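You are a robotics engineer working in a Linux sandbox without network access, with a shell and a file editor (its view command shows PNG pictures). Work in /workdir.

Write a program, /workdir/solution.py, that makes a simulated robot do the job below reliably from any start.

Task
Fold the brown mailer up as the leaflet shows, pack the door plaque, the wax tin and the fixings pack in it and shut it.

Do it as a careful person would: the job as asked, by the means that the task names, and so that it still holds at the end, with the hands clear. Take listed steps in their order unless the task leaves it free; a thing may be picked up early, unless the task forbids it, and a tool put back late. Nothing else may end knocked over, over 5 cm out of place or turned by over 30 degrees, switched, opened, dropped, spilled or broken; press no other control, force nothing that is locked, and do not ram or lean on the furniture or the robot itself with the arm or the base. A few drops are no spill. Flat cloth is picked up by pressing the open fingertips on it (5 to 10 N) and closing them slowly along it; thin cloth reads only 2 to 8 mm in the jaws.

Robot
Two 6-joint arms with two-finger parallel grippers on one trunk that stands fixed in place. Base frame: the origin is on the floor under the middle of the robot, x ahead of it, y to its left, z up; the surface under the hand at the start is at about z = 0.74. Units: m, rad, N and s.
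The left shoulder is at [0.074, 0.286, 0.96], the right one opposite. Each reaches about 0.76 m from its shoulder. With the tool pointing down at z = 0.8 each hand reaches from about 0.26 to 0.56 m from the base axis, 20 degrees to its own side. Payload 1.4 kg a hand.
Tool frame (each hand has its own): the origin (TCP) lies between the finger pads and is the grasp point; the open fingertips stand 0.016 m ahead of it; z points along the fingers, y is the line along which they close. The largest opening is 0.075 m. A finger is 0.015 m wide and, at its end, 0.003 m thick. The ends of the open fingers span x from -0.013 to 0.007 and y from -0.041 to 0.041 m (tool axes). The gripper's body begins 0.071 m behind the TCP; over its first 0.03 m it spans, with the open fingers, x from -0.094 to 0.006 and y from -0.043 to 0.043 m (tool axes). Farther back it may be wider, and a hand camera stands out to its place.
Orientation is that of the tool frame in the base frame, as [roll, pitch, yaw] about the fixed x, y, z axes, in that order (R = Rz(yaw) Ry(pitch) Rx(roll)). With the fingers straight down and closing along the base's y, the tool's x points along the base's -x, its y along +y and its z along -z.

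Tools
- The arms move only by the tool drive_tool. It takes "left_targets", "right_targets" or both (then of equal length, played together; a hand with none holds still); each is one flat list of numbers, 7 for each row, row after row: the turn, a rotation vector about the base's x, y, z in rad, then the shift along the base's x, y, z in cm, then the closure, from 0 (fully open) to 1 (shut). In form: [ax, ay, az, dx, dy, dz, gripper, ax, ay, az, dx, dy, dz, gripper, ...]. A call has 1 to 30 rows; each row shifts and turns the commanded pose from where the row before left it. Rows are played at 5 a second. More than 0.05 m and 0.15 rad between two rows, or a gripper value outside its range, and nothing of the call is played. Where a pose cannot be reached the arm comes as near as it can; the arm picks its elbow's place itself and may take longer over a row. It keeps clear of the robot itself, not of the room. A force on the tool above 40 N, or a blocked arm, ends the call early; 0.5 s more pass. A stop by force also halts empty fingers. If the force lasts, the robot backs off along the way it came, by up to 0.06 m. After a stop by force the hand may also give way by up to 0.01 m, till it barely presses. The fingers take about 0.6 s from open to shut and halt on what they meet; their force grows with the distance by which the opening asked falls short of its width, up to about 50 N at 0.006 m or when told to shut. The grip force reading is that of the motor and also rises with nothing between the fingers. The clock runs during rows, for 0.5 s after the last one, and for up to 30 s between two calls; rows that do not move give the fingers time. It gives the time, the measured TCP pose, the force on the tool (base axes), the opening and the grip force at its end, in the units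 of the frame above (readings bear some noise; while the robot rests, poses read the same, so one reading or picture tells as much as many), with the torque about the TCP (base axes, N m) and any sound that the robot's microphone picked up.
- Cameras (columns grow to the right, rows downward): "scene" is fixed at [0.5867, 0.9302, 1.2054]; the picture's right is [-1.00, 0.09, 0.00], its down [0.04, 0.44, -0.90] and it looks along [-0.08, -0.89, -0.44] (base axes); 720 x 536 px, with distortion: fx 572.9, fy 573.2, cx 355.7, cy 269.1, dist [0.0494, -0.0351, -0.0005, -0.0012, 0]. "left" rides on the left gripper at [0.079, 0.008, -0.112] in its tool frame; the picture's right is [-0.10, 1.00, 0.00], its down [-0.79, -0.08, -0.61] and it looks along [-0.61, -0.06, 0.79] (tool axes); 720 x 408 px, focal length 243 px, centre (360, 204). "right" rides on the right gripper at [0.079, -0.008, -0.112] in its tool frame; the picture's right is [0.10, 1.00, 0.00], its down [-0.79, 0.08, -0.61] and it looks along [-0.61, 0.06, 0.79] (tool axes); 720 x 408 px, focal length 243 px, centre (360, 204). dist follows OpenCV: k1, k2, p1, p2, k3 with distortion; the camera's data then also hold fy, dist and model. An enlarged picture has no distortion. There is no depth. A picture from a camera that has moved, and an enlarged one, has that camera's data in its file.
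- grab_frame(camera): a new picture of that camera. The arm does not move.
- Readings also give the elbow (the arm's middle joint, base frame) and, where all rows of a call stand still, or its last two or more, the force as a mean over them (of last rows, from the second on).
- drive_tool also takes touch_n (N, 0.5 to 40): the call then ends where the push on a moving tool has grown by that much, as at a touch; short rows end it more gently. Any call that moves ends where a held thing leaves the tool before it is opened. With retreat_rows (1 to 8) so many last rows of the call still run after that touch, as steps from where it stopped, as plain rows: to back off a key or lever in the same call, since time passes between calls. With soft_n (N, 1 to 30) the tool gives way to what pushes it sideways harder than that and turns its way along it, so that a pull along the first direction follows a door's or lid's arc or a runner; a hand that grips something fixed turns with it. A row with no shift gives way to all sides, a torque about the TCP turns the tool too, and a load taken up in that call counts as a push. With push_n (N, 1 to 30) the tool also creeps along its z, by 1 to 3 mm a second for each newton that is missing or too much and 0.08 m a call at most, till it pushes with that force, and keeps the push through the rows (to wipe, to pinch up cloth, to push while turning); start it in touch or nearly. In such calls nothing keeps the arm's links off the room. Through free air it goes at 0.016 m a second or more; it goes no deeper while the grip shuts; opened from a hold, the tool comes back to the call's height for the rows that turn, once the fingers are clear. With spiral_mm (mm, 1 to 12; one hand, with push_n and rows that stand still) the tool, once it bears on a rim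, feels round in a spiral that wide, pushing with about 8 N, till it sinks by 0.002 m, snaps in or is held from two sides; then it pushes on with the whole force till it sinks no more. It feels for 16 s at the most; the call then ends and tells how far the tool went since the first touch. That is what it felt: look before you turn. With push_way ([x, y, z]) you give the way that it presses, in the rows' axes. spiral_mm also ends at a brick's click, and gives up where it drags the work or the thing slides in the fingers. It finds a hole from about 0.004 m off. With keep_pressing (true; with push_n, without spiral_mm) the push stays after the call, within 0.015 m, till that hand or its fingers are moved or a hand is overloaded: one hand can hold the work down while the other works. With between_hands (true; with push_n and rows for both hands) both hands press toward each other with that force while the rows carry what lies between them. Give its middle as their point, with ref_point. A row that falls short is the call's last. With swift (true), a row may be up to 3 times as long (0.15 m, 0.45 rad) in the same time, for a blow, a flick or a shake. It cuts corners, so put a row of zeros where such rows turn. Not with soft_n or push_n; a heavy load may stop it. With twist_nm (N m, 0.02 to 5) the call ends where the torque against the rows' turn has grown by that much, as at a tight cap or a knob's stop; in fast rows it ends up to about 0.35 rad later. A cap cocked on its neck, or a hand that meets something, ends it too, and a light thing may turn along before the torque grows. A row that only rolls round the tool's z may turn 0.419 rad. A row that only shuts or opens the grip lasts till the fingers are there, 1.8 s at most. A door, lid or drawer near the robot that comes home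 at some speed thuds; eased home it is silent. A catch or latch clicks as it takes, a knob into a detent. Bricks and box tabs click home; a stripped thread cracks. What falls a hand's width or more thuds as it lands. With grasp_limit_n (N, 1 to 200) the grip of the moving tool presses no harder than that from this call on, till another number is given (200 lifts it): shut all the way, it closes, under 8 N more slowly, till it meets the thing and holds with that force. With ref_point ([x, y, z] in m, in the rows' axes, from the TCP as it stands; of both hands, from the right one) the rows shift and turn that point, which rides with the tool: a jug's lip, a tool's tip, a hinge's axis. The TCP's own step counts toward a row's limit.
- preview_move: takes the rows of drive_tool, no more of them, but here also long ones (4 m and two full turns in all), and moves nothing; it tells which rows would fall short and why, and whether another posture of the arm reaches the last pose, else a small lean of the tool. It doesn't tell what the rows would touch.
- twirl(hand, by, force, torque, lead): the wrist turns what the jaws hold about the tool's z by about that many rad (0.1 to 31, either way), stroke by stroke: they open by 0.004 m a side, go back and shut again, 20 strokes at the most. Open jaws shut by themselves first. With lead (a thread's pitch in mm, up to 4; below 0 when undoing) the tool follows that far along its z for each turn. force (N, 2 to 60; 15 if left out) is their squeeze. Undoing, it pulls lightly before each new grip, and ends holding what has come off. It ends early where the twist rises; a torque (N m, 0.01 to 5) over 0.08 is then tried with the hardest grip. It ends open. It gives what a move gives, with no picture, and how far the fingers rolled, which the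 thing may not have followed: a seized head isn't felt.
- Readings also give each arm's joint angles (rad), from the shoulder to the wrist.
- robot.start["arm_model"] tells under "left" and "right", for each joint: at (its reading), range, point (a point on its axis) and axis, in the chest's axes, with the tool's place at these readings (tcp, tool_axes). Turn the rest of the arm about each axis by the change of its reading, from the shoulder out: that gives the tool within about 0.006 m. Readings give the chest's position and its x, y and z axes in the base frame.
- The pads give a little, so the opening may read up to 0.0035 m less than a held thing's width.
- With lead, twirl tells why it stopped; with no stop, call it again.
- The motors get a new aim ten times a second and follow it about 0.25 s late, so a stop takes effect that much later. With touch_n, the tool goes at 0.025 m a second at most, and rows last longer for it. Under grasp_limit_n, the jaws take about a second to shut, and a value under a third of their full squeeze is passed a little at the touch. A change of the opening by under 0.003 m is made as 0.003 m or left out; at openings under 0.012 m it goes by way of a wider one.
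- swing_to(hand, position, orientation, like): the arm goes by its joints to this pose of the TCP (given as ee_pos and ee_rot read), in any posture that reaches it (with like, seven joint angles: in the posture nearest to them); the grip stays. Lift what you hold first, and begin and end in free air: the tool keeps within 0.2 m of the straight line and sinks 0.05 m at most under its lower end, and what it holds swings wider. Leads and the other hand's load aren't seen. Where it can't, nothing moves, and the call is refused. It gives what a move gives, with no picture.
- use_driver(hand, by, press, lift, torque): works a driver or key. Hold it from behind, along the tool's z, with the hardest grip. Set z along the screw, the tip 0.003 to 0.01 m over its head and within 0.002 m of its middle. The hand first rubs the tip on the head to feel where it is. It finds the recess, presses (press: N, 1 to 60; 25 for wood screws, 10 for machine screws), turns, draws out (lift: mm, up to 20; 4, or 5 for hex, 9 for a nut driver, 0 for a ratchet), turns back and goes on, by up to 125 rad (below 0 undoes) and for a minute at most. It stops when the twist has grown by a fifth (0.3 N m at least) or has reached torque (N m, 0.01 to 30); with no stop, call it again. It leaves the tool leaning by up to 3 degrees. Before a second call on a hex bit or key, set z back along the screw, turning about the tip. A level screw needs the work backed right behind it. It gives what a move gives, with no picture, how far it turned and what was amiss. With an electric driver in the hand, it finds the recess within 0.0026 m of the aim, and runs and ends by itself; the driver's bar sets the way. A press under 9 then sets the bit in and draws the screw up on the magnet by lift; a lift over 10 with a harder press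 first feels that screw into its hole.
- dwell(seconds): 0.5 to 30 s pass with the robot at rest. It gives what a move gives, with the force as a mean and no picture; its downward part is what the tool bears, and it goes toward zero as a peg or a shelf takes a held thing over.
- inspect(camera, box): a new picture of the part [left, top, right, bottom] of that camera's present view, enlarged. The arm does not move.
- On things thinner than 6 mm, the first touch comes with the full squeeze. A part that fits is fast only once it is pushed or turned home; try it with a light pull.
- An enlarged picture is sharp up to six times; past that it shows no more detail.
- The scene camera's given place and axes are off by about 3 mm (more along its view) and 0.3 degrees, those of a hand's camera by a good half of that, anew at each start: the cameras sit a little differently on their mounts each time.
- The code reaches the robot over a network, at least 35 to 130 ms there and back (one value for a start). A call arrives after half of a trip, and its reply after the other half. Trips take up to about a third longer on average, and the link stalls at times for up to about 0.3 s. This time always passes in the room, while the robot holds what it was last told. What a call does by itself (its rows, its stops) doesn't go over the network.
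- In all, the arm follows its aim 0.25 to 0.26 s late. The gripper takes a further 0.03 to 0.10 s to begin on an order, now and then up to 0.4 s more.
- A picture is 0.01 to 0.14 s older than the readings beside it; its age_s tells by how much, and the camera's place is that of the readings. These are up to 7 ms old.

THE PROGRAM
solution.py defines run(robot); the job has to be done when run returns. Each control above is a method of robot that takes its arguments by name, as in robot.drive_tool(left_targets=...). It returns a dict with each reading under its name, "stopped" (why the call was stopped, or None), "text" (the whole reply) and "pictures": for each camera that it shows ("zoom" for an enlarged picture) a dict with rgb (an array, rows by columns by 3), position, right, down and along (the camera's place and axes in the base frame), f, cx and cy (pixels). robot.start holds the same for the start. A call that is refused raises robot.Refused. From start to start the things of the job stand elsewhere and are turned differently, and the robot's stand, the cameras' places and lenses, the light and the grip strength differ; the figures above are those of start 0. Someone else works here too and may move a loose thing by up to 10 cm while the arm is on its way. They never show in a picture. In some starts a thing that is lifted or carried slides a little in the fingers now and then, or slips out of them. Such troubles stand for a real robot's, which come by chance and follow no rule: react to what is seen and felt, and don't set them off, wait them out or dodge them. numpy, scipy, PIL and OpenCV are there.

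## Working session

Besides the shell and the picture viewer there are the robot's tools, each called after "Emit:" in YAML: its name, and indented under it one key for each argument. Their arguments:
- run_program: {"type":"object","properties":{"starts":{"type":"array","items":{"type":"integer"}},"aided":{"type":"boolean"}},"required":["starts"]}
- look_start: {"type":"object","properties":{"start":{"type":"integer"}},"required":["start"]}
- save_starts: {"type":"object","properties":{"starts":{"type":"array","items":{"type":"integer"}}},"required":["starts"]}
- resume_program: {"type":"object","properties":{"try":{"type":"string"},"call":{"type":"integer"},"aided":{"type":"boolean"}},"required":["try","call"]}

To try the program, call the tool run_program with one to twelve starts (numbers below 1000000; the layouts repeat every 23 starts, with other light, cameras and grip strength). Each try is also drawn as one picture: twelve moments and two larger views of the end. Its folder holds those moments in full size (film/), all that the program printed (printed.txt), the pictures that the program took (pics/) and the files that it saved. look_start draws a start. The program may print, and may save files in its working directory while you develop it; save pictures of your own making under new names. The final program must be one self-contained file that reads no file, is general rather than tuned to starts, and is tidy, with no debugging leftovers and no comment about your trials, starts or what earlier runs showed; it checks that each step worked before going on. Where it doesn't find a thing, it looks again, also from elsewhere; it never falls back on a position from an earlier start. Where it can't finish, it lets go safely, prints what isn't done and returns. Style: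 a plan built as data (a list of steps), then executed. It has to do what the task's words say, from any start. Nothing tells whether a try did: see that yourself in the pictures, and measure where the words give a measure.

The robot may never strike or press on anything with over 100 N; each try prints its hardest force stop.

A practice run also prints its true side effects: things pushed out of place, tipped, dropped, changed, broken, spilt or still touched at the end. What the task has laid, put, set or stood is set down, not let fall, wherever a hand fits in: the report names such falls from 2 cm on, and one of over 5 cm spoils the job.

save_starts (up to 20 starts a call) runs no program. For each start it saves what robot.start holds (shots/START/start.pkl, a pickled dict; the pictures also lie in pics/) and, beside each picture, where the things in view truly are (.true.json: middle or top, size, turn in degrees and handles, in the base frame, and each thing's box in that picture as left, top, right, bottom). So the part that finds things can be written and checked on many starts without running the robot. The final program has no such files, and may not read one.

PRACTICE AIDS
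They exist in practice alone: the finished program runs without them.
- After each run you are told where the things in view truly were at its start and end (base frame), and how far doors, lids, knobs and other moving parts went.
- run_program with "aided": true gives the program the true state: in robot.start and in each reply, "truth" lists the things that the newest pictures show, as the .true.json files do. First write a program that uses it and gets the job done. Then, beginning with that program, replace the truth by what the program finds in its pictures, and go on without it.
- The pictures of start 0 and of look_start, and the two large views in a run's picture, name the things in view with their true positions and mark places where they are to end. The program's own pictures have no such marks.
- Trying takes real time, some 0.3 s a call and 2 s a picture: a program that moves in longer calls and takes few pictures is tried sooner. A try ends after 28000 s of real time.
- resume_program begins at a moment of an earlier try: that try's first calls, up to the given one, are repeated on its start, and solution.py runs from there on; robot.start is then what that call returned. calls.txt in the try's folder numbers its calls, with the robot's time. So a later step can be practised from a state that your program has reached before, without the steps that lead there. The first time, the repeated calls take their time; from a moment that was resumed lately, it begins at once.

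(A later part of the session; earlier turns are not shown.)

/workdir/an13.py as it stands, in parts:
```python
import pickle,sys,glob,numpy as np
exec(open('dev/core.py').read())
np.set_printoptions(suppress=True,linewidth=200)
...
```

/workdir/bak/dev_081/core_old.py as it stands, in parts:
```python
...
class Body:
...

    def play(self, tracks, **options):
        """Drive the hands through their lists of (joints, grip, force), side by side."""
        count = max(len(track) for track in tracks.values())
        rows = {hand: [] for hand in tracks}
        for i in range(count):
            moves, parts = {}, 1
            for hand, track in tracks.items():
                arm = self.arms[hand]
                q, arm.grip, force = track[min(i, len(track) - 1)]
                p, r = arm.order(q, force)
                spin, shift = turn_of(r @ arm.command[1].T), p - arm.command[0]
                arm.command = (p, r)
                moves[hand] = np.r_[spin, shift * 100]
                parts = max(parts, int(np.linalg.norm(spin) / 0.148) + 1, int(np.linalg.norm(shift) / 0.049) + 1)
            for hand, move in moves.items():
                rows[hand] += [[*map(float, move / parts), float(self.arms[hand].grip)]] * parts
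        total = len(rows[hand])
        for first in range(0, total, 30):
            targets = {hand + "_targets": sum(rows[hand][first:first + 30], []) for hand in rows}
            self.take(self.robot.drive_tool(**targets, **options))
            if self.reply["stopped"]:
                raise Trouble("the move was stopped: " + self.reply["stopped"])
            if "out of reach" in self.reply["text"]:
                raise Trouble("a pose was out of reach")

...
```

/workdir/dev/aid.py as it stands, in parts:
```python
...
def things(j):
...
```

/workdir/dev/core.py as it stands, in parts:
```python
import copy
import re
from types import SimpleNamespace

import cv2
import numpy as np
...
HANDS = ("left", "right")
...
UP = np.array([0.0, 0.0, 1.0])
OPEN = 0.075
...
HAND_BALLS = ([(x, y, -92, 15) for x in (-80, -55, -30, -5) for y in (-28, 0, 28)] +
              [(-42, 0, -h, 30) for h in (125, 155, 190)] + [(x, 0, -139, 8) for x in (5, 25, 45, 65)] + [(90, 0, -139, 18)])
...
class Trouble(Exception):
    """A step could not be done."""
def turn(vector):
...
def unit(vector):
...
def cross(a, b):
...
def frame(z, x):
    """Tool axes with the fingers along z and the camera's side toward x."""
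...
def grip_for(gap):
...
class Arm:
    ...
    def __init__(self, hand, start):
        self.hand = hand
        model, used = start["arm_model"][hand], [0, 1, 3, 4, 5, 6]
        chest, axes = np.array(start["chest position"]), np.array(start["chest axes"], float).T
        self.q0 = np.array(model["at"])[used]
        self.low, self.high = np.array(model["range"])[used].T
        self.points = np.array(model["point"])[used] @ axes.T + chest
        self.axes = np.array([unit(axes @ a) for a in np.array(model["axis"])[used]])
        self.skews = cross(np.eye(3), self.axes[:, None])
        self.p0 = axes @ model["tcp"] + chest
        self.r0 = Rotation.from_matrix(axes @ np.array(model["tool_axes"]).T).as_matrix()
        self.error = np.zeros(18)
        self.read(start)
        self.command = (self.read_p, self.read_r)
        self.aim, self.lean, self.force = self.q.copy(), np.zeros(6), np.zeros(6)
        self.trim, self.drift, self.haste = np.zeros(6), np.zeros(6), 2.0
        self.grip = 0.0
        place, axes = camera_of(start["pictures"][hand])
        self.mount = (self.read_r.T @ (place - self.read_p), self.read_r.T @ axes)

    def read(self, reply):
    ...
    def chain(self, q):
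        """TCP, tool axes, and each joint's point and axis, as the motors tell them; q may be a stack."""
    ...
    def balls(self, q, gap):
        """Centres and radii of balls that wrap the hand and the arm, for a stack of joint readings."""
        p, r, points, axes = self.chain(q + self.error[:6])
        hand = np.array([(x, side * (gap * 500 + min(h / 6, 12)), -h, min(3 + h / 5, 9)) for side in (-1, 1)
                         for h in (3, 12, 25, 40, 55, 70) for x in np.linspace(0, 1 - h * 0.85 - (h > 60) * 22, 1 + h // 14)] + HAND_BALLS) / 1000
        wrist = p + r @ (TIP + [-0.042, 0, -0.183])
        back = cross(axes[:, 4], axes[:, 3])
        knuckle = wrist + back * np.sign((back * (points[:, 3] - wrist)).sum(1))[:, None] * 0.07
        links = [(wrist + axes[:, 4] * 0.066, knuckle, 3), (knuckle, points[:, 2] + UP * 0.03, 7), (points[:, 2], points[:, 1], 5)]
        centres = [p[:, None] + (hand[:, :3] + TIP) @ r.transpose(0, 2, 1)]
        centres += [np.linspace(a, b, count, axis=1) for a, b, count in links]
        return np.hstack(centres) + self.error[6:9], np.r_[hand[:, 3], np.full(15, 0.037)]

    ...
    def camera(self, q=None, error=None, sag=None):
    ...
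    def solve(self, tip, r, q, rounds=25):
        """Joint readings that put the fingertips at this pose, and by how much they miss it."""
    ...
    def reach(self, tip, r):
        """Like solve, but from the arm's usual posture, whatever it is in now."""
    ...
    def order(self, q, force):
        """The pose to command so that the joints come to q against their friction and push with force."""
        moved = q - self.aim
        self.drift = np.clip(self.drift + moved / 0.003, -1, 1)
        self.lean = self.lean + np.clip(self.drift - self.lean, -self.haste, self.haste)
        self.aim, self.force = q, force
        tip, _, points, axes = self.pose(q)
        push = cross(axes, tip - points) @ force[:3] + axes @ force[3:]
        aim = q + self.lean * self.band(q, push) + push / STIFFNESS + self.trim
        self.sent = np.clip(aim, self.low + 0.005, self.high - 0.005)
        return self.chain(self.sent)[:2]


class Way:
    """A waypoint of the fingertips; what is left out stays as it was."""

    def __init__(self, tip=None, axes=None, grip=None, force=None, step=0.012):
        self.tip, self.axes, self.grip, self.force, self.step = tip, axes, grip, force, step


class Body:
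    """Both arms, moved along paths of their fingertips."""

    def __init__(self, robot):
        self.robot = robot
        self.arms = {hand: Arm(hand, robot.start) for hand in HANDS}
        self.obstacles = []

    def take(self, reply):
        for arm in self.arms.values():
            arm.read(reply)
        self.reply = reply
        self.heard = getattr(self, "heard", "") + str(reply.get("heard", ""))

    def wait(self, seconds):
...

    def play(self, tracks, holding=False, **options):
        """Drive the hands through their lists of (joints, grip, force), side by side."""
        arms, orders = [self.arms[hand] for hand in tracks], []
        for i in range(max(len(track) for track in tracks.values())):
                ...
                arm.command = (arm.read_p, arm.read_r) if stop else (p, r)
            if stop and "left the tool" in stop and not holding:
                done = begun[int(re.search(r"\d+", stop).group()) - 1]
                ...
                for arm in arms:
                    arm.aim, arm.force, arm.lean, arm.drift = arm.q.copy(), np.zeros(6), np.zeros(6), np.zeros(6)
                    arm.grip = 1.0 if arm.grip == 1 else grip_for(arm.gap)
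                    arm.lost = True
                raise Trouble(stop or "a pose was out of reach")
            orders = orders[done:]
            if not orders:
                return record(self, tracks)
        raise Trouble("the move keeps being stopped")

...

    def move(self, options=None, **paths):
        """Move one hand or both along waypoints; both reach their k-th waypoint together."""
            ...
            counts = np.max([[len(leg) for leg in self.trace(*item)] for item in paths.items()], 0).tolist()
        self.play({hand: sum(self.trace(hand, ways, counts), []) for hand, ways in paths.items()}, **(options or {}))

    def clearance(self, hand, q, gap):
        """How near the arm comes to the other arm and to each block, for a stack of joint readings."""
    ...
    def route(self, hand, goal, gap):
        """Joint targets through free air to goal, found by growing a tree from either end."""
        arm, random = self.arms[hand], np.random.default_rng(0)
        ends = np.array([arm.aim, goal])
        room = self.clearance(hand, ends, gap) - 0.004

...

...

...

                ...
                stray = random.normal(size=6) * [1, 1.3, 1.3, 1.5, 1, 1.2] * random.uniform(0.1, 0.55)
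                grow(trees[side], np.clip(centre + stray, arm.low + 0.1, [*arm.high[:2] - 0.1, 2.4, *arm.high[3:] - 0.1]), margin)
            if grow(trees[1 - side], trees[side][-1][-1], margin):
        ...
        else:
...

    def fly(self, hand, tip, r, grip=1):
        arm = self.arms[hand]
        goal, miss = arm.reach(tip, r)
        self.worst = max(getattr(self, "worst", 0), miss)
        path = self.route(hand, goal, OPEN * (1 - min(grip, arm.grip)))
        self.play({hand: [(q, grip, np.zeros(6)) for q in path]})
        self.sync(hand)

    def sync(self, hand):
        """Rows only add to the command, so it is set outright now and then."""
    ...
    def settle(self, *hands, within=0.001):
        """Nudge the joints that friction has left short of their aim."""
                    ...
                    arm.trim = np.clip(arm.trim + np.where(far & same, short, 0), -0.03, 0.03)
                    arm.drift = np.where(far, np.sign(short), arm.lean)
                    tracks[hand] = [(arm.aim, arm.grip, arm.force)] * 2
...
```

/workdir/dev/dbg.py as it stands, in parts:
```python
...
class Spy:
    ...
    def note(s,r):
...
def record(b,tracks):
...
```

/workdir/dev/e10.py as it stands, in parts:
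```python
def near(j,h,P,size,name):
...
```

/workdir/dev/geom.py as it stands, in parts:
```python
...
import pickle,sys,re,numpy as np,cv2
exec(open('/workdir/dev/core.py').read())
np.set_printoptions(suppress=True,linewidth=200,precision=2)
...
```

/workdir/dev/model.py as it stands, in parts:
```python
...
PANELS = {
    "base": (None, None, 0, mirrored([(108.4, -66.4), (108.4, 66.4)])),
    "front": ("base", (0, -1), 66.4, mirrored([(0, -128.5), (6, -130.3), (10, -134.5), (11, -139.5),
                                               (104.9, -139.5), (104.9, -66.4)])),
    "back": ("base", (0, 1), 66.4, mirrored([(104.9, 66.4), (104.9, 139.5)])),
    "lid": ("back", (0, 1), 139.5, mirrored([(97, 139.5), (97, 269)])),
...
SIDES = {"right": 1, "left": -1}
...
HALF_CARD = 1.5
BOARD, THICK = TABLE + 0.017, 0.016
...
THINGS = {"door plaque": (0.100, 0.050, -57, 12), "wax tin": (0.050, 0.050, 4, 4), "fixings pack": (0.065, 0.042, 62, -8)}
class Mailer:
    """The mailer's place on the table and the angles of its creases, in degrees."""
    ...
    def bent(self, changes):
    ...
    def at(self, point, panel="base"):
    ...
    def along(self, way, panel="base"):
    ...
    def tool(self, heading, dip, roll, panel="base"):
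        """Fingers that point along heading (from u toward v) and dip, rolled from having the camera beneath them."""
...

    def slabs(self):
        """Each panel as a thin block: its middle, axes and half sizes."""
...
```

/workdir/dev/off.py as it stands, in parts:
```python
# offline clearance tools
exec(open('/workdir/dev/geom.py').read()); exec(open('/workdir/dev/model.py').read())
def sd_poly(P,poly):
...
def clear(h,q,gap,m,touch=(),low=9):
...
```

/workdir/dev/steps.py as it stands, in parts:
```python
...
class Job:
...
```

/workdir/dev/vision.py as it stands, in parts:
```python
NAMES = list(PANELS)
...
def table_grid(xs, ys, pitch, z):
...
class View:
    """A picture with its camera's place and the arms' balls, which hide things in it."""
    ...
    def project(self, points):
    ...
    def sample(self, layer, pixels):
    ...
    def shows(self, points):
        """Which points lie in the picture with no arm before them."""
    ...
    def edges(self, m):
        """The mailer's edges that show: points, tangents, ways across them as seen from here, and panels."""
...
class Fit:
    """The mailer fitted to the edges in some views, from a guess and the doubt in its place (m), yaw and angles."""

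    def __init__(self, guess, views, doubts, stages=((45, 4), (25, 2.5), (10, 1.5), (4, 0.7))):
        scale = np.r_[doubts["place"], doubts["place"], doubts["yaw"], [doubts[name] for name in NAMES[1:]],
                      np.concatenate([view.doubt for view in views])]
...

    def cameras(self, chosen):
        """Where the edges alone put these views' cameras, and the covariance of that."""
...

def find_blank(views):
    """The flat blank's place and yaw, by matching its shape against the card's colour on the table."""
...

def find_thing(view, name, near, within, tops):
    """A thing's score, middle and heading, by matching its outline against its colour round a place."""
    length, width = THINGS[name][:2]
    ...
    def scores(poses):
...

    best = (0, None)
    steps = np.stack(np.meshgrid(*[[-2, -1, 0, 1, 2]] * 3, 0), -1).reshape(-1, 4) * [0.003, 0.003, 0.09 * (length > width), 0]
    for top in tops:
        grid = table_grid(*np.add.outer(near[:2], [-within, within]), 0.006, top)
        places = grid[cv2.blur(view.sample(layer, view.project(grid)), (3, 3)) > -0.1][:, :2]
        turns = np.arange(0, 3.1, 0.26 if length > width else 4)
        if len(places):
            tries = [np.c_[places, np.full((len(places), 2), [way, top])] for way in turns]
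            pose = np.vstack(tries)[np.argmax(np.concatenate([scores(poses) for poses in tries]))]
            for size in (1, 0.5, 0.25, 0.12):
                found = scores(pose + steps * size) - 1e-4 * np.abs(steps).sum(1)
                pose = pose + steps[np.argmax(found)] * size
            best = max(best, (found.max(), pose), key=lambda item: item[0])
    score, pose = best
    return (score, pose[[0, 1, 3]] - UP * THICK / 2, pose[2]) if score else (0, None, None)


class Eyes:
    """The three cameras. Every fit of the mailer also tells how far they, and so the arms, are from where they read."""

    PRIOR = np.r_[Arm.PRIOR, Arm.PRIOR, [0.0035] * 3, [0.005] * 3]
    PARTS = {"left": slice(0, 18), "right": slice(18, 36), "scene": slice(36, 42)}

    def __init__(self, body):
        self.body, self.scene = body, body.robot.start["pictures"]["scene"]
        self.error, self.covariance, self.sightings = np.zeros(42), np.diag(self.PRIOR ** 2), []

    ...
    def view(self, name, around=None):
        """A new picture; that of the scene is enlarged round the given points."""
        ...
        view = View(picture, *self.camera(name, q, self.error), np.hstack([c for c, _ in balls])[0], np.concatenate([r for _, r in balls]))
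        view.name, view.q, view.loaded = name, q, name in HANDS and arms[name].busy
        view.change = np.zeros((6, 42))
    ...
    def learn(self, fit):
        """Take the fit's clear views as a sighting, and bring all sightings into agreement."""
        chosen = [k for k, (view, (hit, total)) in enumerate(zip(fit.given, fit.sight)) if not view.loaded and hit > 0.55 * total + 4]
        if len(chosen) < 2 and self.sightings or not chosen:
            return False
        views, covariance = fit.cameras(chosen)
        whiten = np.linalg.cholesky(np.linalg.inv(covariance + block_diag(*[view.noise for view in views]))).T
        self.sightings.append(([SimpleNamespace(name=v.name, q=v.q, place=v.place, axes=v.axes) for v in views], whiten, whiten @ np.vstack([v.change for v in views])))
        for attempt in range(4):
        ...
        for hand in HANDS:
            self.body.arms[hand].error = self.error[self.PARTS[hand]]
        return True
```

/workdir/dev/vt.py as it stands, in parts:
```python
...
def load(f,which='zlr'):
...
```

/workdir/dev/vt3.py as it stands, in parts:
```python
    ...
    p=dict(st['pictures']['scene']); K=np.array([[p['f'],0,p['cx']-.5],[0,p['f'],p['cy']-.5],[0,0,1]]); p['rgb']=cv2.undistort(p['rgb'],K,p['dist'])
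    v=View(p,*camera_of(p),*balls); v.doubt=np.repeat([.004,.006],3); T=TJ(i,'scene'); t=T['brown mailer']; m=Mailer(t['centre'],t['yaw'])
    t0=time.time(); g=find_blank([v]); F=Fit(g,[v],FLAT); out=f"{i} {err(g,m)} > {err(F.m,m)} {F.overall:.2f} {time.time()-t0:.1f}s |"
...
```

```bash
cd /workdir && cp -r dev bak/dev_082 && python3 - <<'P'
s=open('dev/core.py').read()
s=s.replace('''        self.trim, self.drift, self.haste = np.zeros(6), np.zeros(6), 2.0
        self.grip = 0.0
''','''        self.trim, self.drift = np.zeros(6), np.zeros(6)
        self.grip, self.busy, self.load = 0.0, None, []
''')
s=s.replace("+ HAND_BALLS) / 1000","+ HAND_BALLS + self.load) / 1000")
s=s.replace('''        self.drift = np.clip(self.drift + moved / 0.003, -1, 1)
        self.lean = self.lean + np.clip(self.drift - self.lean, -self.haste, self.haste)
''','''        self.lean = np.clip(self.lean + moved / 0.003, -1, 1)
''')
s=s.replace("        self.trim, self.drift = np.zeros(6), np.zeros(6)\n","        self.trim = np.zeros(6)\n")
s=s.replace("arm.drift = np.where(far","arm.lean = np.where(far")
s=s.replace('''        return self.chain(self.sent)[:2]
''','''        return self.chain(self.sent)[:2]

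    def rest(self):
        """Take the place where the arm has stopped as its aim."""
        self.aim, self.force, self.lean, self.trim = self.q.copy(), np.zeros(6), np.zeros(6), np.zeros(6)
        self.grip = 1.0 if self.grip == 1 else grip_for(self.gap)

    def at_ease(self, tip, r):
        """Joint readings for this pose if it lies well within reach, else None."""
        q, miss = self.reach(tip, r)
        return q if miss < 0.001 and np.minimum(q - self.low, self.high - q).min() > 0.12 and 0.55 < q[2] < 2.45 else None
''')
s=s.replace('''        self.obstacles = []

    def take(self, reply):
        for arm in self.arms.values():
            arm.read(reply)
        self.reply = reply
        self.heard = getattr(self, "heard", "") + str(reply.get("heard", ""))
''','''        self.obstacles, self.heard, self.random = [], "", np.random.default_rng(0)

    def take(self, reply):
        for arm in self.arms.values():
            arm.read(reply)
        self.reply = reply
        self.heard += str(reply.get("heard", ""))
''')
s=s.replace("def play(self, tracks, holding=False, **options):","def play(self, tracks, **options):")
s=s.replace('''"left the tool" in stop and not holding:''','''"left the tool" in stop and not any(arm.load for arm in arms):''')
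s=s.replace('''                    arm.aim, arm.force, arm.lean, arm.drift = arm.q.copy(), np.zeros(6), np.zeros(6), np.zeros(6)
                    arm.grip = 1.0 if arm.grip == 1 else grip_for(arm.gap)
                    arm.lost = True
''','''                    arm.rest()
''')
s=s.replace("                return record(self, tracks)","                record(self, tracks)\n                return")
s=s.replace("        arm, random = self.arms[hand], np.random.default_rng(0)\n        ends = np.array([arm.aim, goal])\n","""        arm, random = self.arms[hand], self.random
        ends = np.array([arm.aim, goal])
        low, high = arm.low + 0.15, arm.high - 0.15
        low[2], high[2] = 0.9, 2.3
""")
s=s.replace("np.clip(centre + stray, arm.low + 0.1, [*arm.high[:2] - 0.1, 2.4, *arm.high[3:] - 0.1])","np.clip(centre + stray, low, high)")
s=s.replace('''    def fly(self, hand, tip, r, grip=1):
        arm = self.arms[hand]
        goal, miss = arm.reach(tip, r)
        self.worst = max(getattr(self, "worst", 0), miss)
        path = self.route(hand, goal, OPEN * (1 - min(grip, arm.grip)))
''','''    def fly(self, hand, goal, grip=1):
        arm = self.arms[hand]
        path = self.route(hand, goal, arm.gap if arm.load else OPEN * (1 - min(grip, arm.grip)))
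''')
s=s.replace("def move(self, options=None, **paths):","def move(self, squeeze=None, **paths):").replace("for hand, ways in paths.items()}, **(options or {}))","for hand, ways in paths.items()},\n                  **({\"grasp_limit_n\": squeeze} if squeeze else {}))")
open('dev/core.py','w').write(s)

s=open('dev/model.py').read()
s=s.replace('''    def slabs(self):''','''    def corners(self):
        return np.vstack([self.at([[u, v, 0] for u, v in outline], panel) for panel, (_, _, _, outline) in PANELS.items()])

    def slabs(self):''')
open('dev/model.py','w').write(s)

s=open('dev/vision.py').read()
s=s.replace('''def find_thing(view, name, near, within, tops):
    """A thing's score, middle and heading, by matching its outline against its colour round a place."""''','''def find_thing(view, name, near, within, top):
    """A thing's score, middle and heading, by matching its outline against its colour round a place."""''')
old=s[s.index("    best = (0, None)\n"):s.index("class Eyes:")]
s=s.replace(old,'''    grid = table_grid(*np.add.outer(near[:2], [-within, within]), 0.006, top)
    places = grid[cv2.blur(view.sample(layer, view.project(grid)), (3, 3)) > -0.1][:, :2]
    if not len(places):
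        return 0, near, 0
    tries = [np.c_[places, np.full((len(places), 2), [way, top])] for way in np.arange(0, 3.1, 0.26 if length > width else 4)]
    pose = np.vstack(tries)[np.argmax(np.concatenate([scores(poses) for poses in tries]))]
    steps = np.stack(np.meshgrid(*[[-2, -1, 0, 1, 2]] * 3, 0), -1).reshape(-1, 4) * [0.003, 0.003, 0.09 * (length > width), 0]
    for size in (1, 0.5, 0.25, 0.12):
        pose = pose + steps[np.argmax(scores(pose + steps * size) - 1e-4 * np.abs(steps).sum(1))] * size
    return scores(pose[None])[0], pose[[0, 1, 3]] - UP * THICK / 2, pose[2]


def on_board(view, name, centre, heading):
    """Whether what lies round a thing has the board's colour rather than the table's."""
    length, width = THINGS[name][:2]
    around = np.exp(1j * np.arange(0, 6.28, 0.1))
    around = (around.real * (length / 2 + 0.014) + 1j * around.imag * (width / 2 + 0.016)) * np.exp(1j * heading)
    points = np.c_[centre[0] + around.real, centre[1] + around.imag, np.full(len(around), centre[2])]
    warmth = view.sample(view.warmth, view.project(points)[None])[0][view.shows(points)]
    return len(warmth) < 10 or np.mean(warmth > 0.33) > 0.4


''')
s=s.replace('''        chosen = [k for k, (view, (hit, total)) in enumerate(zip(fit.given, fit.sight)) if not view.loaded and hit > 0.55 * total + 4]
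        if len(chosen) < 2 and self.sightings or not chosen:
            return False
''','''        chosen = [k for k, (view, (hit, total)) in enumerate(zip(fit.given, fit.sight)) if not view.loaded and hit > 0.48 * total + 4]
        if len(chosen) < 2:
            return
''')
s=s.replace('''        whiten = np.linalg.cholesky(np.linalg.inv(covariance + block_diag(*[view.noise for view in views]))).T
''','''        earlier = [view for sighting in self.sightings for view in sighting[0] if view.name in HANDS]
        repeats = [sum(old.name == view.name and np.abs(old.q - view.q).max() < 0.1 for old in earlier) for view in views]
        whiten = np.linalg.cholesky(np.linalg.inv(covariance + block_diag(*[v.noise * (1 + n) ** 2 for v, n in zip(views, repeats)]))).T
''')
s=s.replace("            self.body.arms[hand].error = self.error[self.PARTS[hand]]\n        return True\n",'''            self.body.arms[hand].error = self.error[self.PARTS[hand]]

    def count(self, hand):
        return sum(view.name == hand for sighting in self.sightings for view in sighting[0])
''')
s=s.replace("name in HANDS and arms[name].busy","name in HANDS and bool(arms[name].busy)")
open('dev/vision.py','w').write(s)
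P
cat > dev/job.py <<'E'


HOME = {"left": np.array([0.30, 0.50, 0.97]), "right": np.array([0.32, -0.24, 0.97])}
WORLD = Mailer((0, 0), 0)
# Poses from which a hand looks at the blank: offset from its middle (m), then heading, dip and roll.
SURVEY = {"left": [(-0.15, 0.17, 0.21, -15, 60, 0), (0.12, 0.14, 0.11, -55, 40, -50), (0.0, 0.02, 0.11, 55, 45, 175),
                   (-0.17, 0.09, 0.14, -110, 60, 165), (-0.13, -0.16, 0.10, -160, 60, 165), (0.03, -0.05, 0.12, 55, 35, -10),
                   (-0.04, -0.04, 0.14, -20, 65, 80), (-0.04, 0.04, 0.14, -20, 65, -80)],
          "right": [(-0.03, -0.26, 0.12, 90, 30, 0), (0.07, -0.12, 0.24, 50, 50, -95), (0.11, -0.20, 0.10, 65, 30, -65),
                    (-0.01, -0.28, 0.13, -40, 30, -55), (-0.10, -0.17, 0.10, 130, 50, 155), (-0.17, -0.04, 0.16, 75, 30, 85)]}
# Fingertip places and attitudes from which a hand looks over the mailer, and over the things.
OVER_MAILER = {"left": [(0.27, 0.40, 0.98, -30, 65, 0), (0.27, 0.27, 1.0, -20, 75, 0)],
               "right": [(0.28, 0.0, 0.98, 60, 65, 0), (0.28, 0.1, 1.0, 50, 65, 0)]}
OVER_THINGS = [("right", (0.38, -0.2, 0.98, 90, 65, 180)), ("right", (0.36, -0.08, 0.98, 90, 65, 180)), ("right", (0.3, -0.32, 0.98, 90, 70, 180)),
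               ("right", (0.48, -0.2, 0.95, 15, 75, 0)), ("right", (0.3, -0.15, 0.95, 20, 88, 0)), ("right", (0.34, 0.1, 0.96, 60, 70, 0))]


class Hands:
    """What the steps share: the mailer as last seen, looking, and the ways of holding it."""

    def __init__(self, robot):
        self.body = Body(robot)
        self.eyes = Eyes(self.body)
        self.mailer, self.attempt = None, 0
        self.known = dict.fromkeys(NAMES, 0.0)
        self.places, self.packed = {}, {}

    def fly(self, hand, tip, axes, grip=1):
        body, arm, other = self.body, self.body.arms[hand], HANDS[hand == "left"]
        if not arm.load:
            self.release(hand)
        body.obstacles = self.mailer.slabs() if self.mailer else []
        body.obstacles += [(centre, np.eye(3), np.array([0.05, 0.05, THICK / 2])) for centre, _ in self.places.values()]
        goal, miss = arm.reach(tip, axes)
        body.worst = max(getattr(body, "worst", 0), miss)
        if body.clearance(hand, goal[None], OPEN * (1 - grip))[0, 0] < 0.02 and not body.arms[other].busy and tip is not HOME[hand]:
            self.home(other)
        body.fly(hand, goal, grip)

    def home(self, *hands):
        for hand in hands:
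            arm = self.body.arms[hand]
            out = unit((HOME[hand] - arm.points[0]) * [1, 1, 0])
            if np.linalg.norm(arm.pose()[0] - HOME[hand]) > 0.02:
                self.fly(hand, HOME[hand], frame(0.2 * out - UP, -out))

    def look(self, changes=None, extra=None):
        """Fit the mailer to new pictures; changes are the angles that the last move should have left."""
        changes, before = changes or {}, self.mailer.bent(self.known)
        for name in changes:
            self.known.pop(name, None)
        guess = before.bent(changes)
        doubts = {name: 0.7 if name in self.known else 8 if name in changes else 2.5 if name in ("lid", "tuck") else 5 for name in NAMES}
        doubts.update(place=0.008, yaw=2.5)
        worked = [name for name in changes if abs(changes[name] - before.angles[name]) > 6]
        for attempt in range(3):
            views = [self.eyes.view("scene", np.vstack([guess.corners(), before.corners()]))]
            for hand, arm in self.body.arms.items():
                place, axes = arm.camera()
                if (hand == extra or self.eyes.count(hand) >= 4) and unit(guess.at([0, 30, 40]) - place) @ axes[:, 2] > 0.45:
                    views.append(self.eyes.view(hand))
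            guesses = [guess]
            if len(self.known) == len(NAMES):
                guesses.append(find_blank(views[:1] if extra else views))
            if worked:
                guesses += [before, before.bent({name: (changes[name] + before.angles[name]) / 2 for name in changes})]
            fit = best_fit(guesses, views, doubts, worked, self.body.random)
            self.saw(fit, guess, views, worked)
            free = [hand for hand, arm in self.body.arms.items() if not arm.busy and self.eyes.count(hand) >= 4]
            if fit.clear(worked) or attempt == 2 or not free:
                break
            hand = free[attempt % len(free)]
            self.fly(hand, np.array(OVER_MAILER[hand][attempt][:3]), WORLD.tool(*OVER_MAILER[hand][attempt][3:]))
        if fit.overall < 0.4:
            raise Trouble("the mailer is not as expected")
        self.mailer = fit.m
        if fit.clear([]):
            self.eyes.learn(fit)

    def easy(self, hand, tip):
        """Tool axes that the arm takes at this place without strain: upright near by, leaning farther out."""
        out = (tip - self.body.arms[hand].points[0]) * [1, 1, 0]
        slant = np.interp(np.linalg.norm(out), [0.40, 0.48, 0.58, 0.66], [0, 0.25, 0.6, 0.95])
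        return frame(unit(out) * np.sin(slant) - UP * np.cos(slant), -out - UP * 0.1)

    def pin(self, hand, point, axes, force, away, above=0.02):
        """Pin the card to the table; away is how the hand is to leave it (m, in the mailer's axes)."""
        body, arm, tip = self.body, self.body.arms[hand], self.mailer.at([*point, HALF_CARD])
        if arm.busy != ("pin", point, away):
            self.fly(hand, tip + UP * above, axes)
            body.settle(hand, within=0.002)
            arm.busy = ("pin", point, away)
            body.move(**{hand: [Way(tip + UP * 0.001, step=0.007), Way(force=-UP * force / 3), Way(force=-UP * force)]})
            self.note("hold", hand)

    def back_off(self, hand, away):
        arm = self.body.arms[hand]
        self.body.move(**{hand: [Way(force=np.zeros(3)), Way(arm.pose(arm.aim)[0] + self.mailer.along(away))]})

    def on_front(self, hand, m, height=121, lift=0.0, press=0.0):
        """The holding hand's waypoint on the front wall."""
        u, slant = self.front_hold[hand]
        upright = turn(m.along([np.radians(90 - m.angles["front"]), 0, 0]))
        tip = m.at([u, -height, 0], "front") + UP * lift + m.along([0, 0.133 - np.sqrt(0.133 ** 2 - lift ** 2), 0])
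        return Way(tip, upright @ m.tool(90 - 90 * np.sign(slant), abs(slant), 0), force=-UP * press, step=0.014)

    def hold_front(self, hand, u, slant):
        """Take the front wall by its top and stand it upright."""
        body, arm = self.body, self.body.arms[hand]
        if arm.busy == ("front", u, slant) and arm.gap > 0.0012:
            return
        self.release(hand)
        self.home(HANDS[hand == "left"])
        self.look()
        m, self.front_hold = self.mailer, {hand: (u, slant)}
        first = self.on_front(hand, m, 165)
        self.fly(hand, first.tip, first.axes, 0.5)
        body.move(**{hand: [self.on_front(hand, m)]})
        body.settle(hand, within=0.003)
        arm.busy = ("front", u, slant)
        body.move(**{hand: [Way(grip=1)]}, squeeze=40)
        self.mailer = m.bent({"front": max(87, m.angles["front"])})
        body.move(**{hand: [self.on_front(hand, self.mailer)]})
        self.note("grasp", hand)
        if not 0.0012 < arm.gap < 0.006:
            raise Trouble("the front wall is not in the hand")

    def astride(self, side, u, w, grip=None, force=0, dip=90, v=10, lean=35):
        m, sign = self.mailer, SIDES[side]
        axes = turn(m.along([np.radians(lean), 0, 0])) @ m.tool(90 + 90 * sign, dip, sign * 90)
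        return Way(m.at([sign * u, v, w]), axes, grip, -UP * force, step=0.009)

    def hold_side(self, side):
        """Pinch a finished side wall."""
        if self.body.arms[side].busy != ("side",):
            first = self.astride(side, 105, 100, v=-40)
            self.fly(side, first.tip, first.axes, grip_for(0.04))
            self.body.arms[side].busy = ("side",)
            self.body.move(**{side: [self.astride(side, 105, 25), Way(grip=1), Way()]}, squeeze=40)

    def release(self, *hands):
        for hand in hands:
            arm = self.body.arms[hand]
            busy, arm.busy = arm.busy or (None,), None
            if busy[0] == "pin":
                self.back_off(hand, busy[2])
            elif busy[0] == "front":
                self.body.move(**{hand: [self.on_front(hand, self.mailer), Way(grip=0.5), Way(), self.on_front(hand, self.mailer, 170)]})
                if "left inner" not in self.packed and self.known.get("left inner") == 0:
                    self.mailer = self.mailer.bent({"front": 78})
            elif busy[0] == "side":
                self.body.move(**{hand: [Way(grip=grip_for(0.04)), Way(), self.astride(hand, 105, 100, v=-40)]})

    def withdraw(self):
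        """After trouble: stop pushing, let go of the card, and take both hands clear."""
        body = self.body
        for hand, arm in body.arms.items():
            arm.rest()
            if arm.load and arm.gap < 0.03:
                arm.load, arm.busy = [], None
            with suppress(Trouble, body.robot.Refused):
                body.sync(hand)
        for hand, arm in body.arms.items():
            tip, axes = arm.pose()[:2]
            if not arm.load and np.linalg.norm(tip - HOME[hand]) > 0.03:
                grip, arm.busy = grip_for(arm.gap + 0.025) if arm.grip == 1 and arm.gap > 0.0012 else arm.grip, None
                with suppress(Trouble, body.robot.Refused):
                    body.move(**{hand: [Way(grip=grip), Way(), Way(tip - axes[:, 2] * 0.04 + UP * 0.012)]})
                    body.sync(hand)
        for hand in HANDS + HANDS:
            with suppress(Trouble, body.robot.Refused):
                self.home(hand)
E
python3 - <<'P'
s=open('/workdir/dev/job.py').read()
s=s.replace('''if "left inner" not in self.packed and self.known.get("left inner") == 0:''','''if self.known.get("left inner") == 0:''')
s=s.replace("        self.mailer, self.attempt = None, 0\n","        self.mailer, self.attempt, self.front_hold = None, 0, {}\n")
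open('/workdir/dev/job.py','w').write(s)
s=open('/workdir/dev/core.py').read()
s=s.replace("import re\n","import re\nfrom collections import namedtuple\nfrom contextlib import suppress\n")
open('/workdir/dev/core.py','w').write(s)
s=open('/workdir/dev/vision.py').read()
s=s.replace('''    def __init__(self, guess, views, doubts, stages=((45, 4), (25, 2.5), (10, 1.5), (4, 0.7))):
''','''    def __init__(self, guess, views, doubts):
        stages = [(70, 14), (60, 8)] * any(view.doubt[3:].max() > 0.025 for view in views) + [(45, 4), (25, 2.5), (10, 1.5), (4, 0.7)]
''')
s=s.replace('''    def cameras(self, chosen):''','''    def clear(self, panels):
        return self.overall > 0.52 and all(self.support[name] > 0.35 for name in panels)

    def cameras(self, chosen):''')
s=s.replace('''def find_blank(views):''','''def best_fit(guesses, views, doubts, worked, random):
    """The best fit from these guesses and, while that is not clear, from ever wider guesses round them."""
    best = max((Fit(guess, views, doubts) for guess in guesses), key=lambda fit: fit.score)
    for k in range(12):
        if best.clear(worked) and k:
            break
        m, wide = (best.m, guesses[0])[k % 2], k / 3
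        guess = Mailer(m.centre[:2] + random.normal(size=2) * 0.006 * wide, m.yaw + random.normal() * 2 * wide,
                       {name: guesses[0].angles[name] if doubts[name] < 1 else angle + random.normal() * doubts[name] * wide / 2 for name, angle in m.angles.items()})
        best = max(best, Fit(guess, views, doubts), key=lambda fit: fit.score)
    return best


def find_blank(views):''')
open('/workdir/dev/vision.py','w').write(s)
P
cat > dev/d2.py <<'E'
import pickle,json
for f in ('core','model','vision','job'): exec(open(f'/workdir/dev/{f}.py').read())
np.set_printoptions(suppress=True,linewidth=200,precision=2)
ST=pickle.load(open('/workdir/shots/0/start.pkl','rb'))
class R: start=ST
b=Body(R)
for h in HANDS:
    a=b.arms[h]; out=unit((HOME[h]-a.points[0])*[1,1,0]); a.aim=a.reach(HOME[h],frame(.2*out-UP,-out))[0]
def TJ(i,cam='scene'):
    J=json.load(open(f'/workdir/shots/{i}/pics/000_{cam}.true.json')); J=J if isinstance(J,list) else J.get('things',J.get('truth')); return {t['name']:t for t in J}
def vw(h,q):
    a=b.arms[h]; c,r=a.balls(q[None],0); return View(dict(f=243,cx=360,cy=204,rgb=np.zeros((408,720,3),'u1')),*a.camera(q),c[0],r)
E
cat > dev/d3.py <<'E'
exec(open('/workdir/dev/d2.py').read())
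for i in list(range(23))+[99]:
    t=TJ(i%23)['brown mailer']; m=Mailer(t['centre'],t['yaw']) if i<99 else Mailer((.405,.19),-25); o=[]
    for h in HANDS[:1+(i==99)]:
      for p in SURVEY[h]:
        q=b.arms[h].at_ease(m.at([0,55,0])+p[:3],WORLD.tool(*p[3:])); o.append('-' if q is None else 'x' if b.clearance(h,q[None],0).min()<.03 else len(vw(h,q).edges(m)[0]))
    print(i,*o,end=' | ')
print()
I=[(n,np.array(t['centre']),t['yaw']) for i in range(23) for n,t in {**TJ(i,'right'),**TJ(i)}.items() if n in THINGS]
P=np.array([c for _,c,_ in I]); print(P.min(0),P.max(0))
for h,p in OVER_THINGS+[(h,p) for h in HANDS for p in OVER_MAILER[h]]:
    q=b.arms[h].at_ease(np.array(p[:3]),WORLD.tool(*p[3:])); print(h,p,q,q is not None and np.all([vw(h,q).shows(P+d) for d in([.04,0,0],[-.04,0,0],[0,.04,0],[0,-.04,0])],0).mean())
E
OMP_NUM_THREADS=1 python3 dev/d3.py
```

```text
0 386 164 291 244 219 218 195 215 | 1 362 123 273 164 192 197 166 223 | 2 343 128 278 171 203 197 164 229 | 3 341 125 282 178 - - 168 228 | 4 406 181 294 224 214 - 235 223 | 5 344 126 298 206 - - 171 235 | 6 362 130 297 210 220 - 172 238 | 7 209 131 273 - 189 - 177 - | 8 354 142 292 234 226 - 171 239 | 9 350 162 298 229 - - 179 221 | 10 361 130 296 208 222 194 174 241 | 11 339 124 284 182 204 200 165 228 | 12 426 145 267 182 210 188 216 182 | 13 355 140 293 227 228 195 169 245 | 14 355 147 293 236 - 196 170 227 | 15 333 125 284 179 203 - 167 228 | 16 355 144 292 237 - 193 168 231 | 17 342 - 277 173 - 198 163 231 | 18 365 132 273 x 198 - - - | 19 376 125 274 164 192 197 - 225 | 20 355 144 292 237 233 - 168 231 | 21 355 x 291 237 - 193 169 232 | 22 356 137 295 213 229 194 171 248 | 99 389 169 294 247 220 220 203 216 401 302 381 204 280 357 | 
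[ 0.23 -0.38  0.77] [ 0.57 -0.05  0.77]
right (0.38, -0.2, 0.98, 90, 65, 180) [-0.05  0.19  1.68  1.28  1.13  1.52] 0.7246376811594203
right (0.36, -0.08, 0.98, 90, 65, 180) [0.34 0.13 1.76 1.09 1.16 1.94] 0.2898550724637681
right (0.3, -0.32, 0.98, 90, 70, 180) None False
right (0.48, -0.2, 0.95, 15, 75, 0) [ 0.23  0.53  1.19  1.15  1.56 -0.03] 0.18840579710144928
right (0.3, -0.15, 0.95, 20, 88, 0) [0.53 0.16 1.69 1.24 1.58 0.19] 0.7536231884057971
right (0.34, 0.1, 0.96, 60, 70, 0) [ 0.96  0.72  0.85  1.21  1.54 -0.09] 0.0
left (0.27, 0.4, 0.98, -30, 65, 0) [-0.6  -0.28  2.    1.21  1.18 -1.08] 1.0
left (0.27, 0.27, 1.0, -20, 75, 0) [ 0.14 -0.31  1.93  1.26  1.52 -0.21] 1.0
right (0.28, 0.0, 0.98, 60, 65, 0) [ 0.92  0.11  1.66  0.92  1.52 -0.11] 0.0
right (0.28, 0.1, 1.0, 50, 65, 0) [1.09 0.47 1.1  1.12 1.66 0.19] 0.0
```

```bash
cd /workdir
cat > dev/d3.py <<'E'
exec(open('/workdir/dev/d2.py').read())
I=[(n,np.array(t['centre']),t['yaw']) for i in range(23) for n,t in {**TJ(i,'right'),**TJ(i)}.items() if n in THINGS]
P=np.array([c for _,c,_ in I]); rg=np.random.default_rng(0); P=np.vstack([P,P,P+rg.normal(size=P.shape)*[.05,.05,0],P+rg.normal(size=P.shape)*[.05,.05,0],np.c_[rg.uniform(.2,.6,40),rg.uniform(-.1,.2,40),np.full(40,.76)]])
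b.obstacles=Mailer((.387,.15),-90,{**dict.fromkeys(NAMES,0),'back':89,'front':89,**{f'{s} {p}':a for s in SIDES for p,a in(('outer',90),('top',81),('inner',99),('front ear',90),('back ear',90))}}).slabs()
C=[]
while len(C)<250:
    p=np.round([rg.uniform(.22,.55),rg.uniform(-.4,.1),rg.uniform(.93,1.03),rg.uniform(-180,180),rg.uniform(45,90),rg.uniform(-180,180)],2); p[3:]=np.round(p[3:]/5)*5
    if b.arms['right'].solve(p[:3],WORLD.tool(*p[3:]),b.arms['right'].aim,4)[1]>.1: continue
    q=b.arms['right'].at_ease(p[:3],WORLD.tool(*p[3:]))
    if q is None or b.clearance('right',q[None],0).min()<.04 or q[2]<.9: continue
    v=vw('right',q); d=v.place-P; C.append((p,np.all([v.shows(P+d) for d in([.045,0,0],[-.045,0,0],[0,.045,0],[0,-.045,0])],0)&(d[:,2]>.72*np.linalg.norm(d,axis=1)),q))
left=np.ones(len(P),bool)
for k in range(4):
    p,s,q=max(C,key=lambda c:(c[1]&left).sum()+.05*c[1].sum()); left&=~s; print(p.tolist(),q,s.mean().round(2),left.mean().round(2))
def leaning(heading, lean, side):
    ahead = turn(UP * heading)[:, 0]
    return turn(ahead * np.radians(side)) @ turn(cross(ahead, UP) * np.radians(lean)) @ frame(-UP, -ahead)
m=Mailer((.387,.15),-90)
for n,(l,w,u,side) in THINGS.items():
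    for h in HANDS:
        q=[b.arms[h].at_ease(m.at([u,2,z]),leaning(0,28,side)) for z in(5,125)]; print(n,h,q[0],q[1],[round(b.clearance(h,x[None],w+.008)[0,[0,2,3,6,7,8]].min()*1000) for x in q if x is not None])
b.obstacles=[]; out=[]
for n,c,yaw in I:
    l,w,u,side=THINGS[n]; r=[]
    for h in ('right','left'):
        best=-99
        for lean in (28,20,12,4,-4):
            for way in np.radians(yaw)+np.arange(0,6.2,np.pi if l>w else np.pi/4):
                for tilt in (0,-7,7) if l>w else (0,):
                    if best<lean:
                        Q=[b.arms[h].at_ease(c+UP*z,leaning(way,lean,tilt)) for z in(0,)]
                        if all(q is not None for q in Q) and b.clearance(h,np.array(Q),OPEN)[:,2:].min()>.012: best=lean
        r.append(best)
        if best>=28: break
    if r[0]<28: out.append(f"{n[:4]}({c[0]:.2f},{c[1]:.2f},{yaw:.0f}):{r}")
print(len(I),*out)
E
OMP_NUM_THREADS=1 timeout 550 python3 dev/d3.py
```

```text
[0.5, -0.17, 1.02, 80.0, 50.0, 160.0] [-0.04  0.6   1.08  1.34  0.88  1.39] 0.8 0.2
[0.38, -0.22, 1.02, -40.0, 70.0, -160.0] [ 0.55  0.06  1.63  1.32  1.9  -1.56] 0.63 0.05
[0.24, 0.0, 1.02, 90.0, 65.0, 125.0] [ 0.75 -0.    1.72  1.1   1.26  1.41] 0.51 0.01
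[0.35, -0.02, 0.97, -30.0, 65.0, -180.0] [ 1.06  0.45  1.38  1.31  2.01 -1.56] 0.74 0.01
door plaque left [ 0.44  0.45  2.31 -0.01  1.94  0.31] [0.44 0.13 2.13 0.49 1.95 0.31] [15, 18]
door plaque right [1.03 1.23 0.79 0.67 1.89 1.01] None [16]
wax tin left [0.54 0.48 2.23 0.02 1.87 0.46] [0.54 0.18 2.05 0.5  1.87 0.46] [15, 18]
wax tin right [1.   1.09 1.06 0.65 1.94 0.95] [1.   0.98 0.78 1.03 1.94 0.95] [16, 19]
fixings pack left [ 0.59  0.5   2.21 -0.07  1.73  0.58] [0.59 0.2  2.04 0.4  1.73 0.58] [15, 18]
fixings pack right [0.97 1.06 1.11 0.78 2.05 0.89] [0.97 0.94 0.85 1.16 2.05 0.89] [16, 19]
69 door(0.32,-0.14,-173):[12, 12] fixi(0.33,-0.30,179):[12, -99] door(0.35,-0.21,-179):[20, 28] fixi(0.35,-0.37,173):[20, -99] fixi(0.23,-0.29,80):[-99, -99] door(0.23,-0.20,-93):[-99, -99] wax (0.31,-0.21,-96):[20, 28] door(0.30,-0.38,-27):[12, -99] door(0.31,-0.34,18):[12, -99] fixi(0.27,-0.19,10):[-4, 20] door(0.30,-0.20,-20):[4, -99] door(0.27,-0.12,-98):[20, 28] door(0.23,-0.10,-77):[-99, -99] door(0.31,-0.18,-156):[12, 28] fixi(0.34,-0.07,11):[20, 20]
```

```bash
cd /workdir && cat > dev/d3.py <<'E'
exec(open('/workdir/dev/d2.py').read())
def leaning(heading, lean, side):
    ahead = turn(UP * heading)[:, 0]
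    return turn(ahead * np.radians(side)) @ turn(cross(ahead, UP) * np.radians(lean)) @ frame(-UP, -ahead)
for c,yaw in(((.227,-.29),80),((.227,-.204),-93),((.23,-.10),-77),((.30,-.20),-20)):
    c=np.r_[c,.76]; R=[]
    for h in HANDS:
        a=b.arms[h]
        for way in (yaw,yaw+180):
            for lean in (-35,-25,-15,-5,5,15,28,40):
                for tilt in(-10,0,10):
                    q,miss=a.reach(c,leaning(np.radians(way),lean,tilt))
                    if miss<.002: cl=b.clearance(h,q[None],OPEN)[0]; mg=np.minimum(q-a.low,a.high-q); R.append((min(cl[2]*1000,mg.min()*150),h,way,lean,tilt,round(cl[2]*1000),q,mg.argmin(),mg.min().round(2)))
    print(c,yaw)
    for h in HANDS:
        for r in sorted([r for r in R if r[1]==h],key=lambda r:-r[0])[:3]: print('  ',*r[1:])
E
OMP_NUM_THREADS=1 timeout 550 python3 dev/d3.py; python3 - <<'P'
import json
for i in (6,7,15):
    J=json.load(open(f'/workdir/shots/{i}/pics/000_scene.true.json')); J=J if isinstance(J,list) else J.get('things',J.get('truth'))
    print(i,[(t['name'][:6],t['centre'][:2],t['yaw']) for t in J if 'mailer' not in t['name']])
P
```

```text
[ 0.23 -0.29  0.76] 80
   left 260 40 -10 13 [ 1.18  1.22  0.82  0.52  1.1  -0.36] 2 0.79
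   left 260 40 0 -5 [ 1.23  1.12  1.04  0.34  1.25 -0.41] 1 0.94
   left 260 28 0 -9 [ 1.26  1.44  0.3   0.93  1.35 -0.44] 2 0.27
   right 80 -35 10 13 [ 0.59  0.65  2.25  0.8   1.89 -0.77] 3 0.74
   right 80 -25 10 13 [ 0.51  0.5   2.36  0.7   1.8  -0.88] 2 0.7
   right 80 -15 10 12 [ 0.41  0.37  2.44  0.62  1.69 -0.99] 2 0.61
[ 0.23 -0.2   0.76] -93
   left -93 28 -10 11 [ 1.16  0.98  1.23  0.54  1.21 -0.35] 3 1.0
   left -93 40 -10 11 [ 1.13  0.85  1.57  0.12  1.13 -0.3 ] 4 1.1
   left -93 15 -10 11 [ 1.19  1.28  0.59  1.09  1.31 -0.39] 3 0.45
   right 87 -5 10 11 [ 0.65  0.35  2.37  0.61  1.53 -0.88] 2 0.69
   right 87 5 10 11 [ 0.54  0.25  2.47  0.51  1.4  -0.98] 2 0.59
   right 87 -15 10 11 [ 0.74  0.47  2.26  0.72  1.63 -0.79] 2 0.8
[ 0.23 -0.1   0.76] -77
   left -77 -5 -10 15 [ 1.13  1.15  0.89  1.22  1.42 -0.23] 3 0.32
   left -77 5 -10 13 [ 1.11  0.93  1.29  0.87  1.38 -0.22] 3 0.66
   left -77 15 -10 10 [ 1.09  0.77  1.59  0.56  1.34 -0.2 ] 3 0.98
   right -77 -25 -10 18 [0.4  0.42 2.47 0.34 1.11 1.76] 5 0.3
   right 103 40 10 17 [ 0.52  0.33  2.47  0.26  0.86 -1.19] 2 0.59
   right -77 -15 -10 17 [0.51 0.37 2.42 0.44 1.27 1.86] 5 0.2
[ 0.3  -0.2   0.76] -20
   left -20 15 -10 2 [1.09 1.13 0.9  0.79 1.62 0.75] 3 0.75
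   left -20 15 0 -5 [1.13 1.45 0.23 1.24 1.75 0.76] 2 0.2
   left -20 28 -10 -20 [1.15 0.96 1.28 0.42 1.8  0.79] 1 1.1
   right -20 -25 10 92 [0.11 0.71 1.91 0.85 1.24 0.36] 3 0.69
   right -20 -25 0 101 [0.17 0.75 1.83 0.94 1.36 0.48] 3 0.59
   right -20 -15 -10 82 [0.28 0.67 1.89 0.89 1.55 0.65] 3 0.64
6 [('door p', [0.39, -0.305], 88.0), ('wax ti', [0.31, -0.299], 85.0), ('fixing', [0.23, -0.292], 80.0), ('order ', [0.31, -0.299], 85.0)]
7 [('door p', [0.227, -0.204], -93.0), ('wax ti', [0.306, -0.212], -96.0), ('fixing', [0.386, -0.22], -101.0), ('order ', [0.306, -0.212], -96.0)]
15 [('door p', [0.308, -0.344], 18.0), ('wax ti', [0.287, -0.267], 15.0), ('fixing', [0.266, -0.19], 10.0), ('order ', [0.287, -0.267], 15.0)]
```

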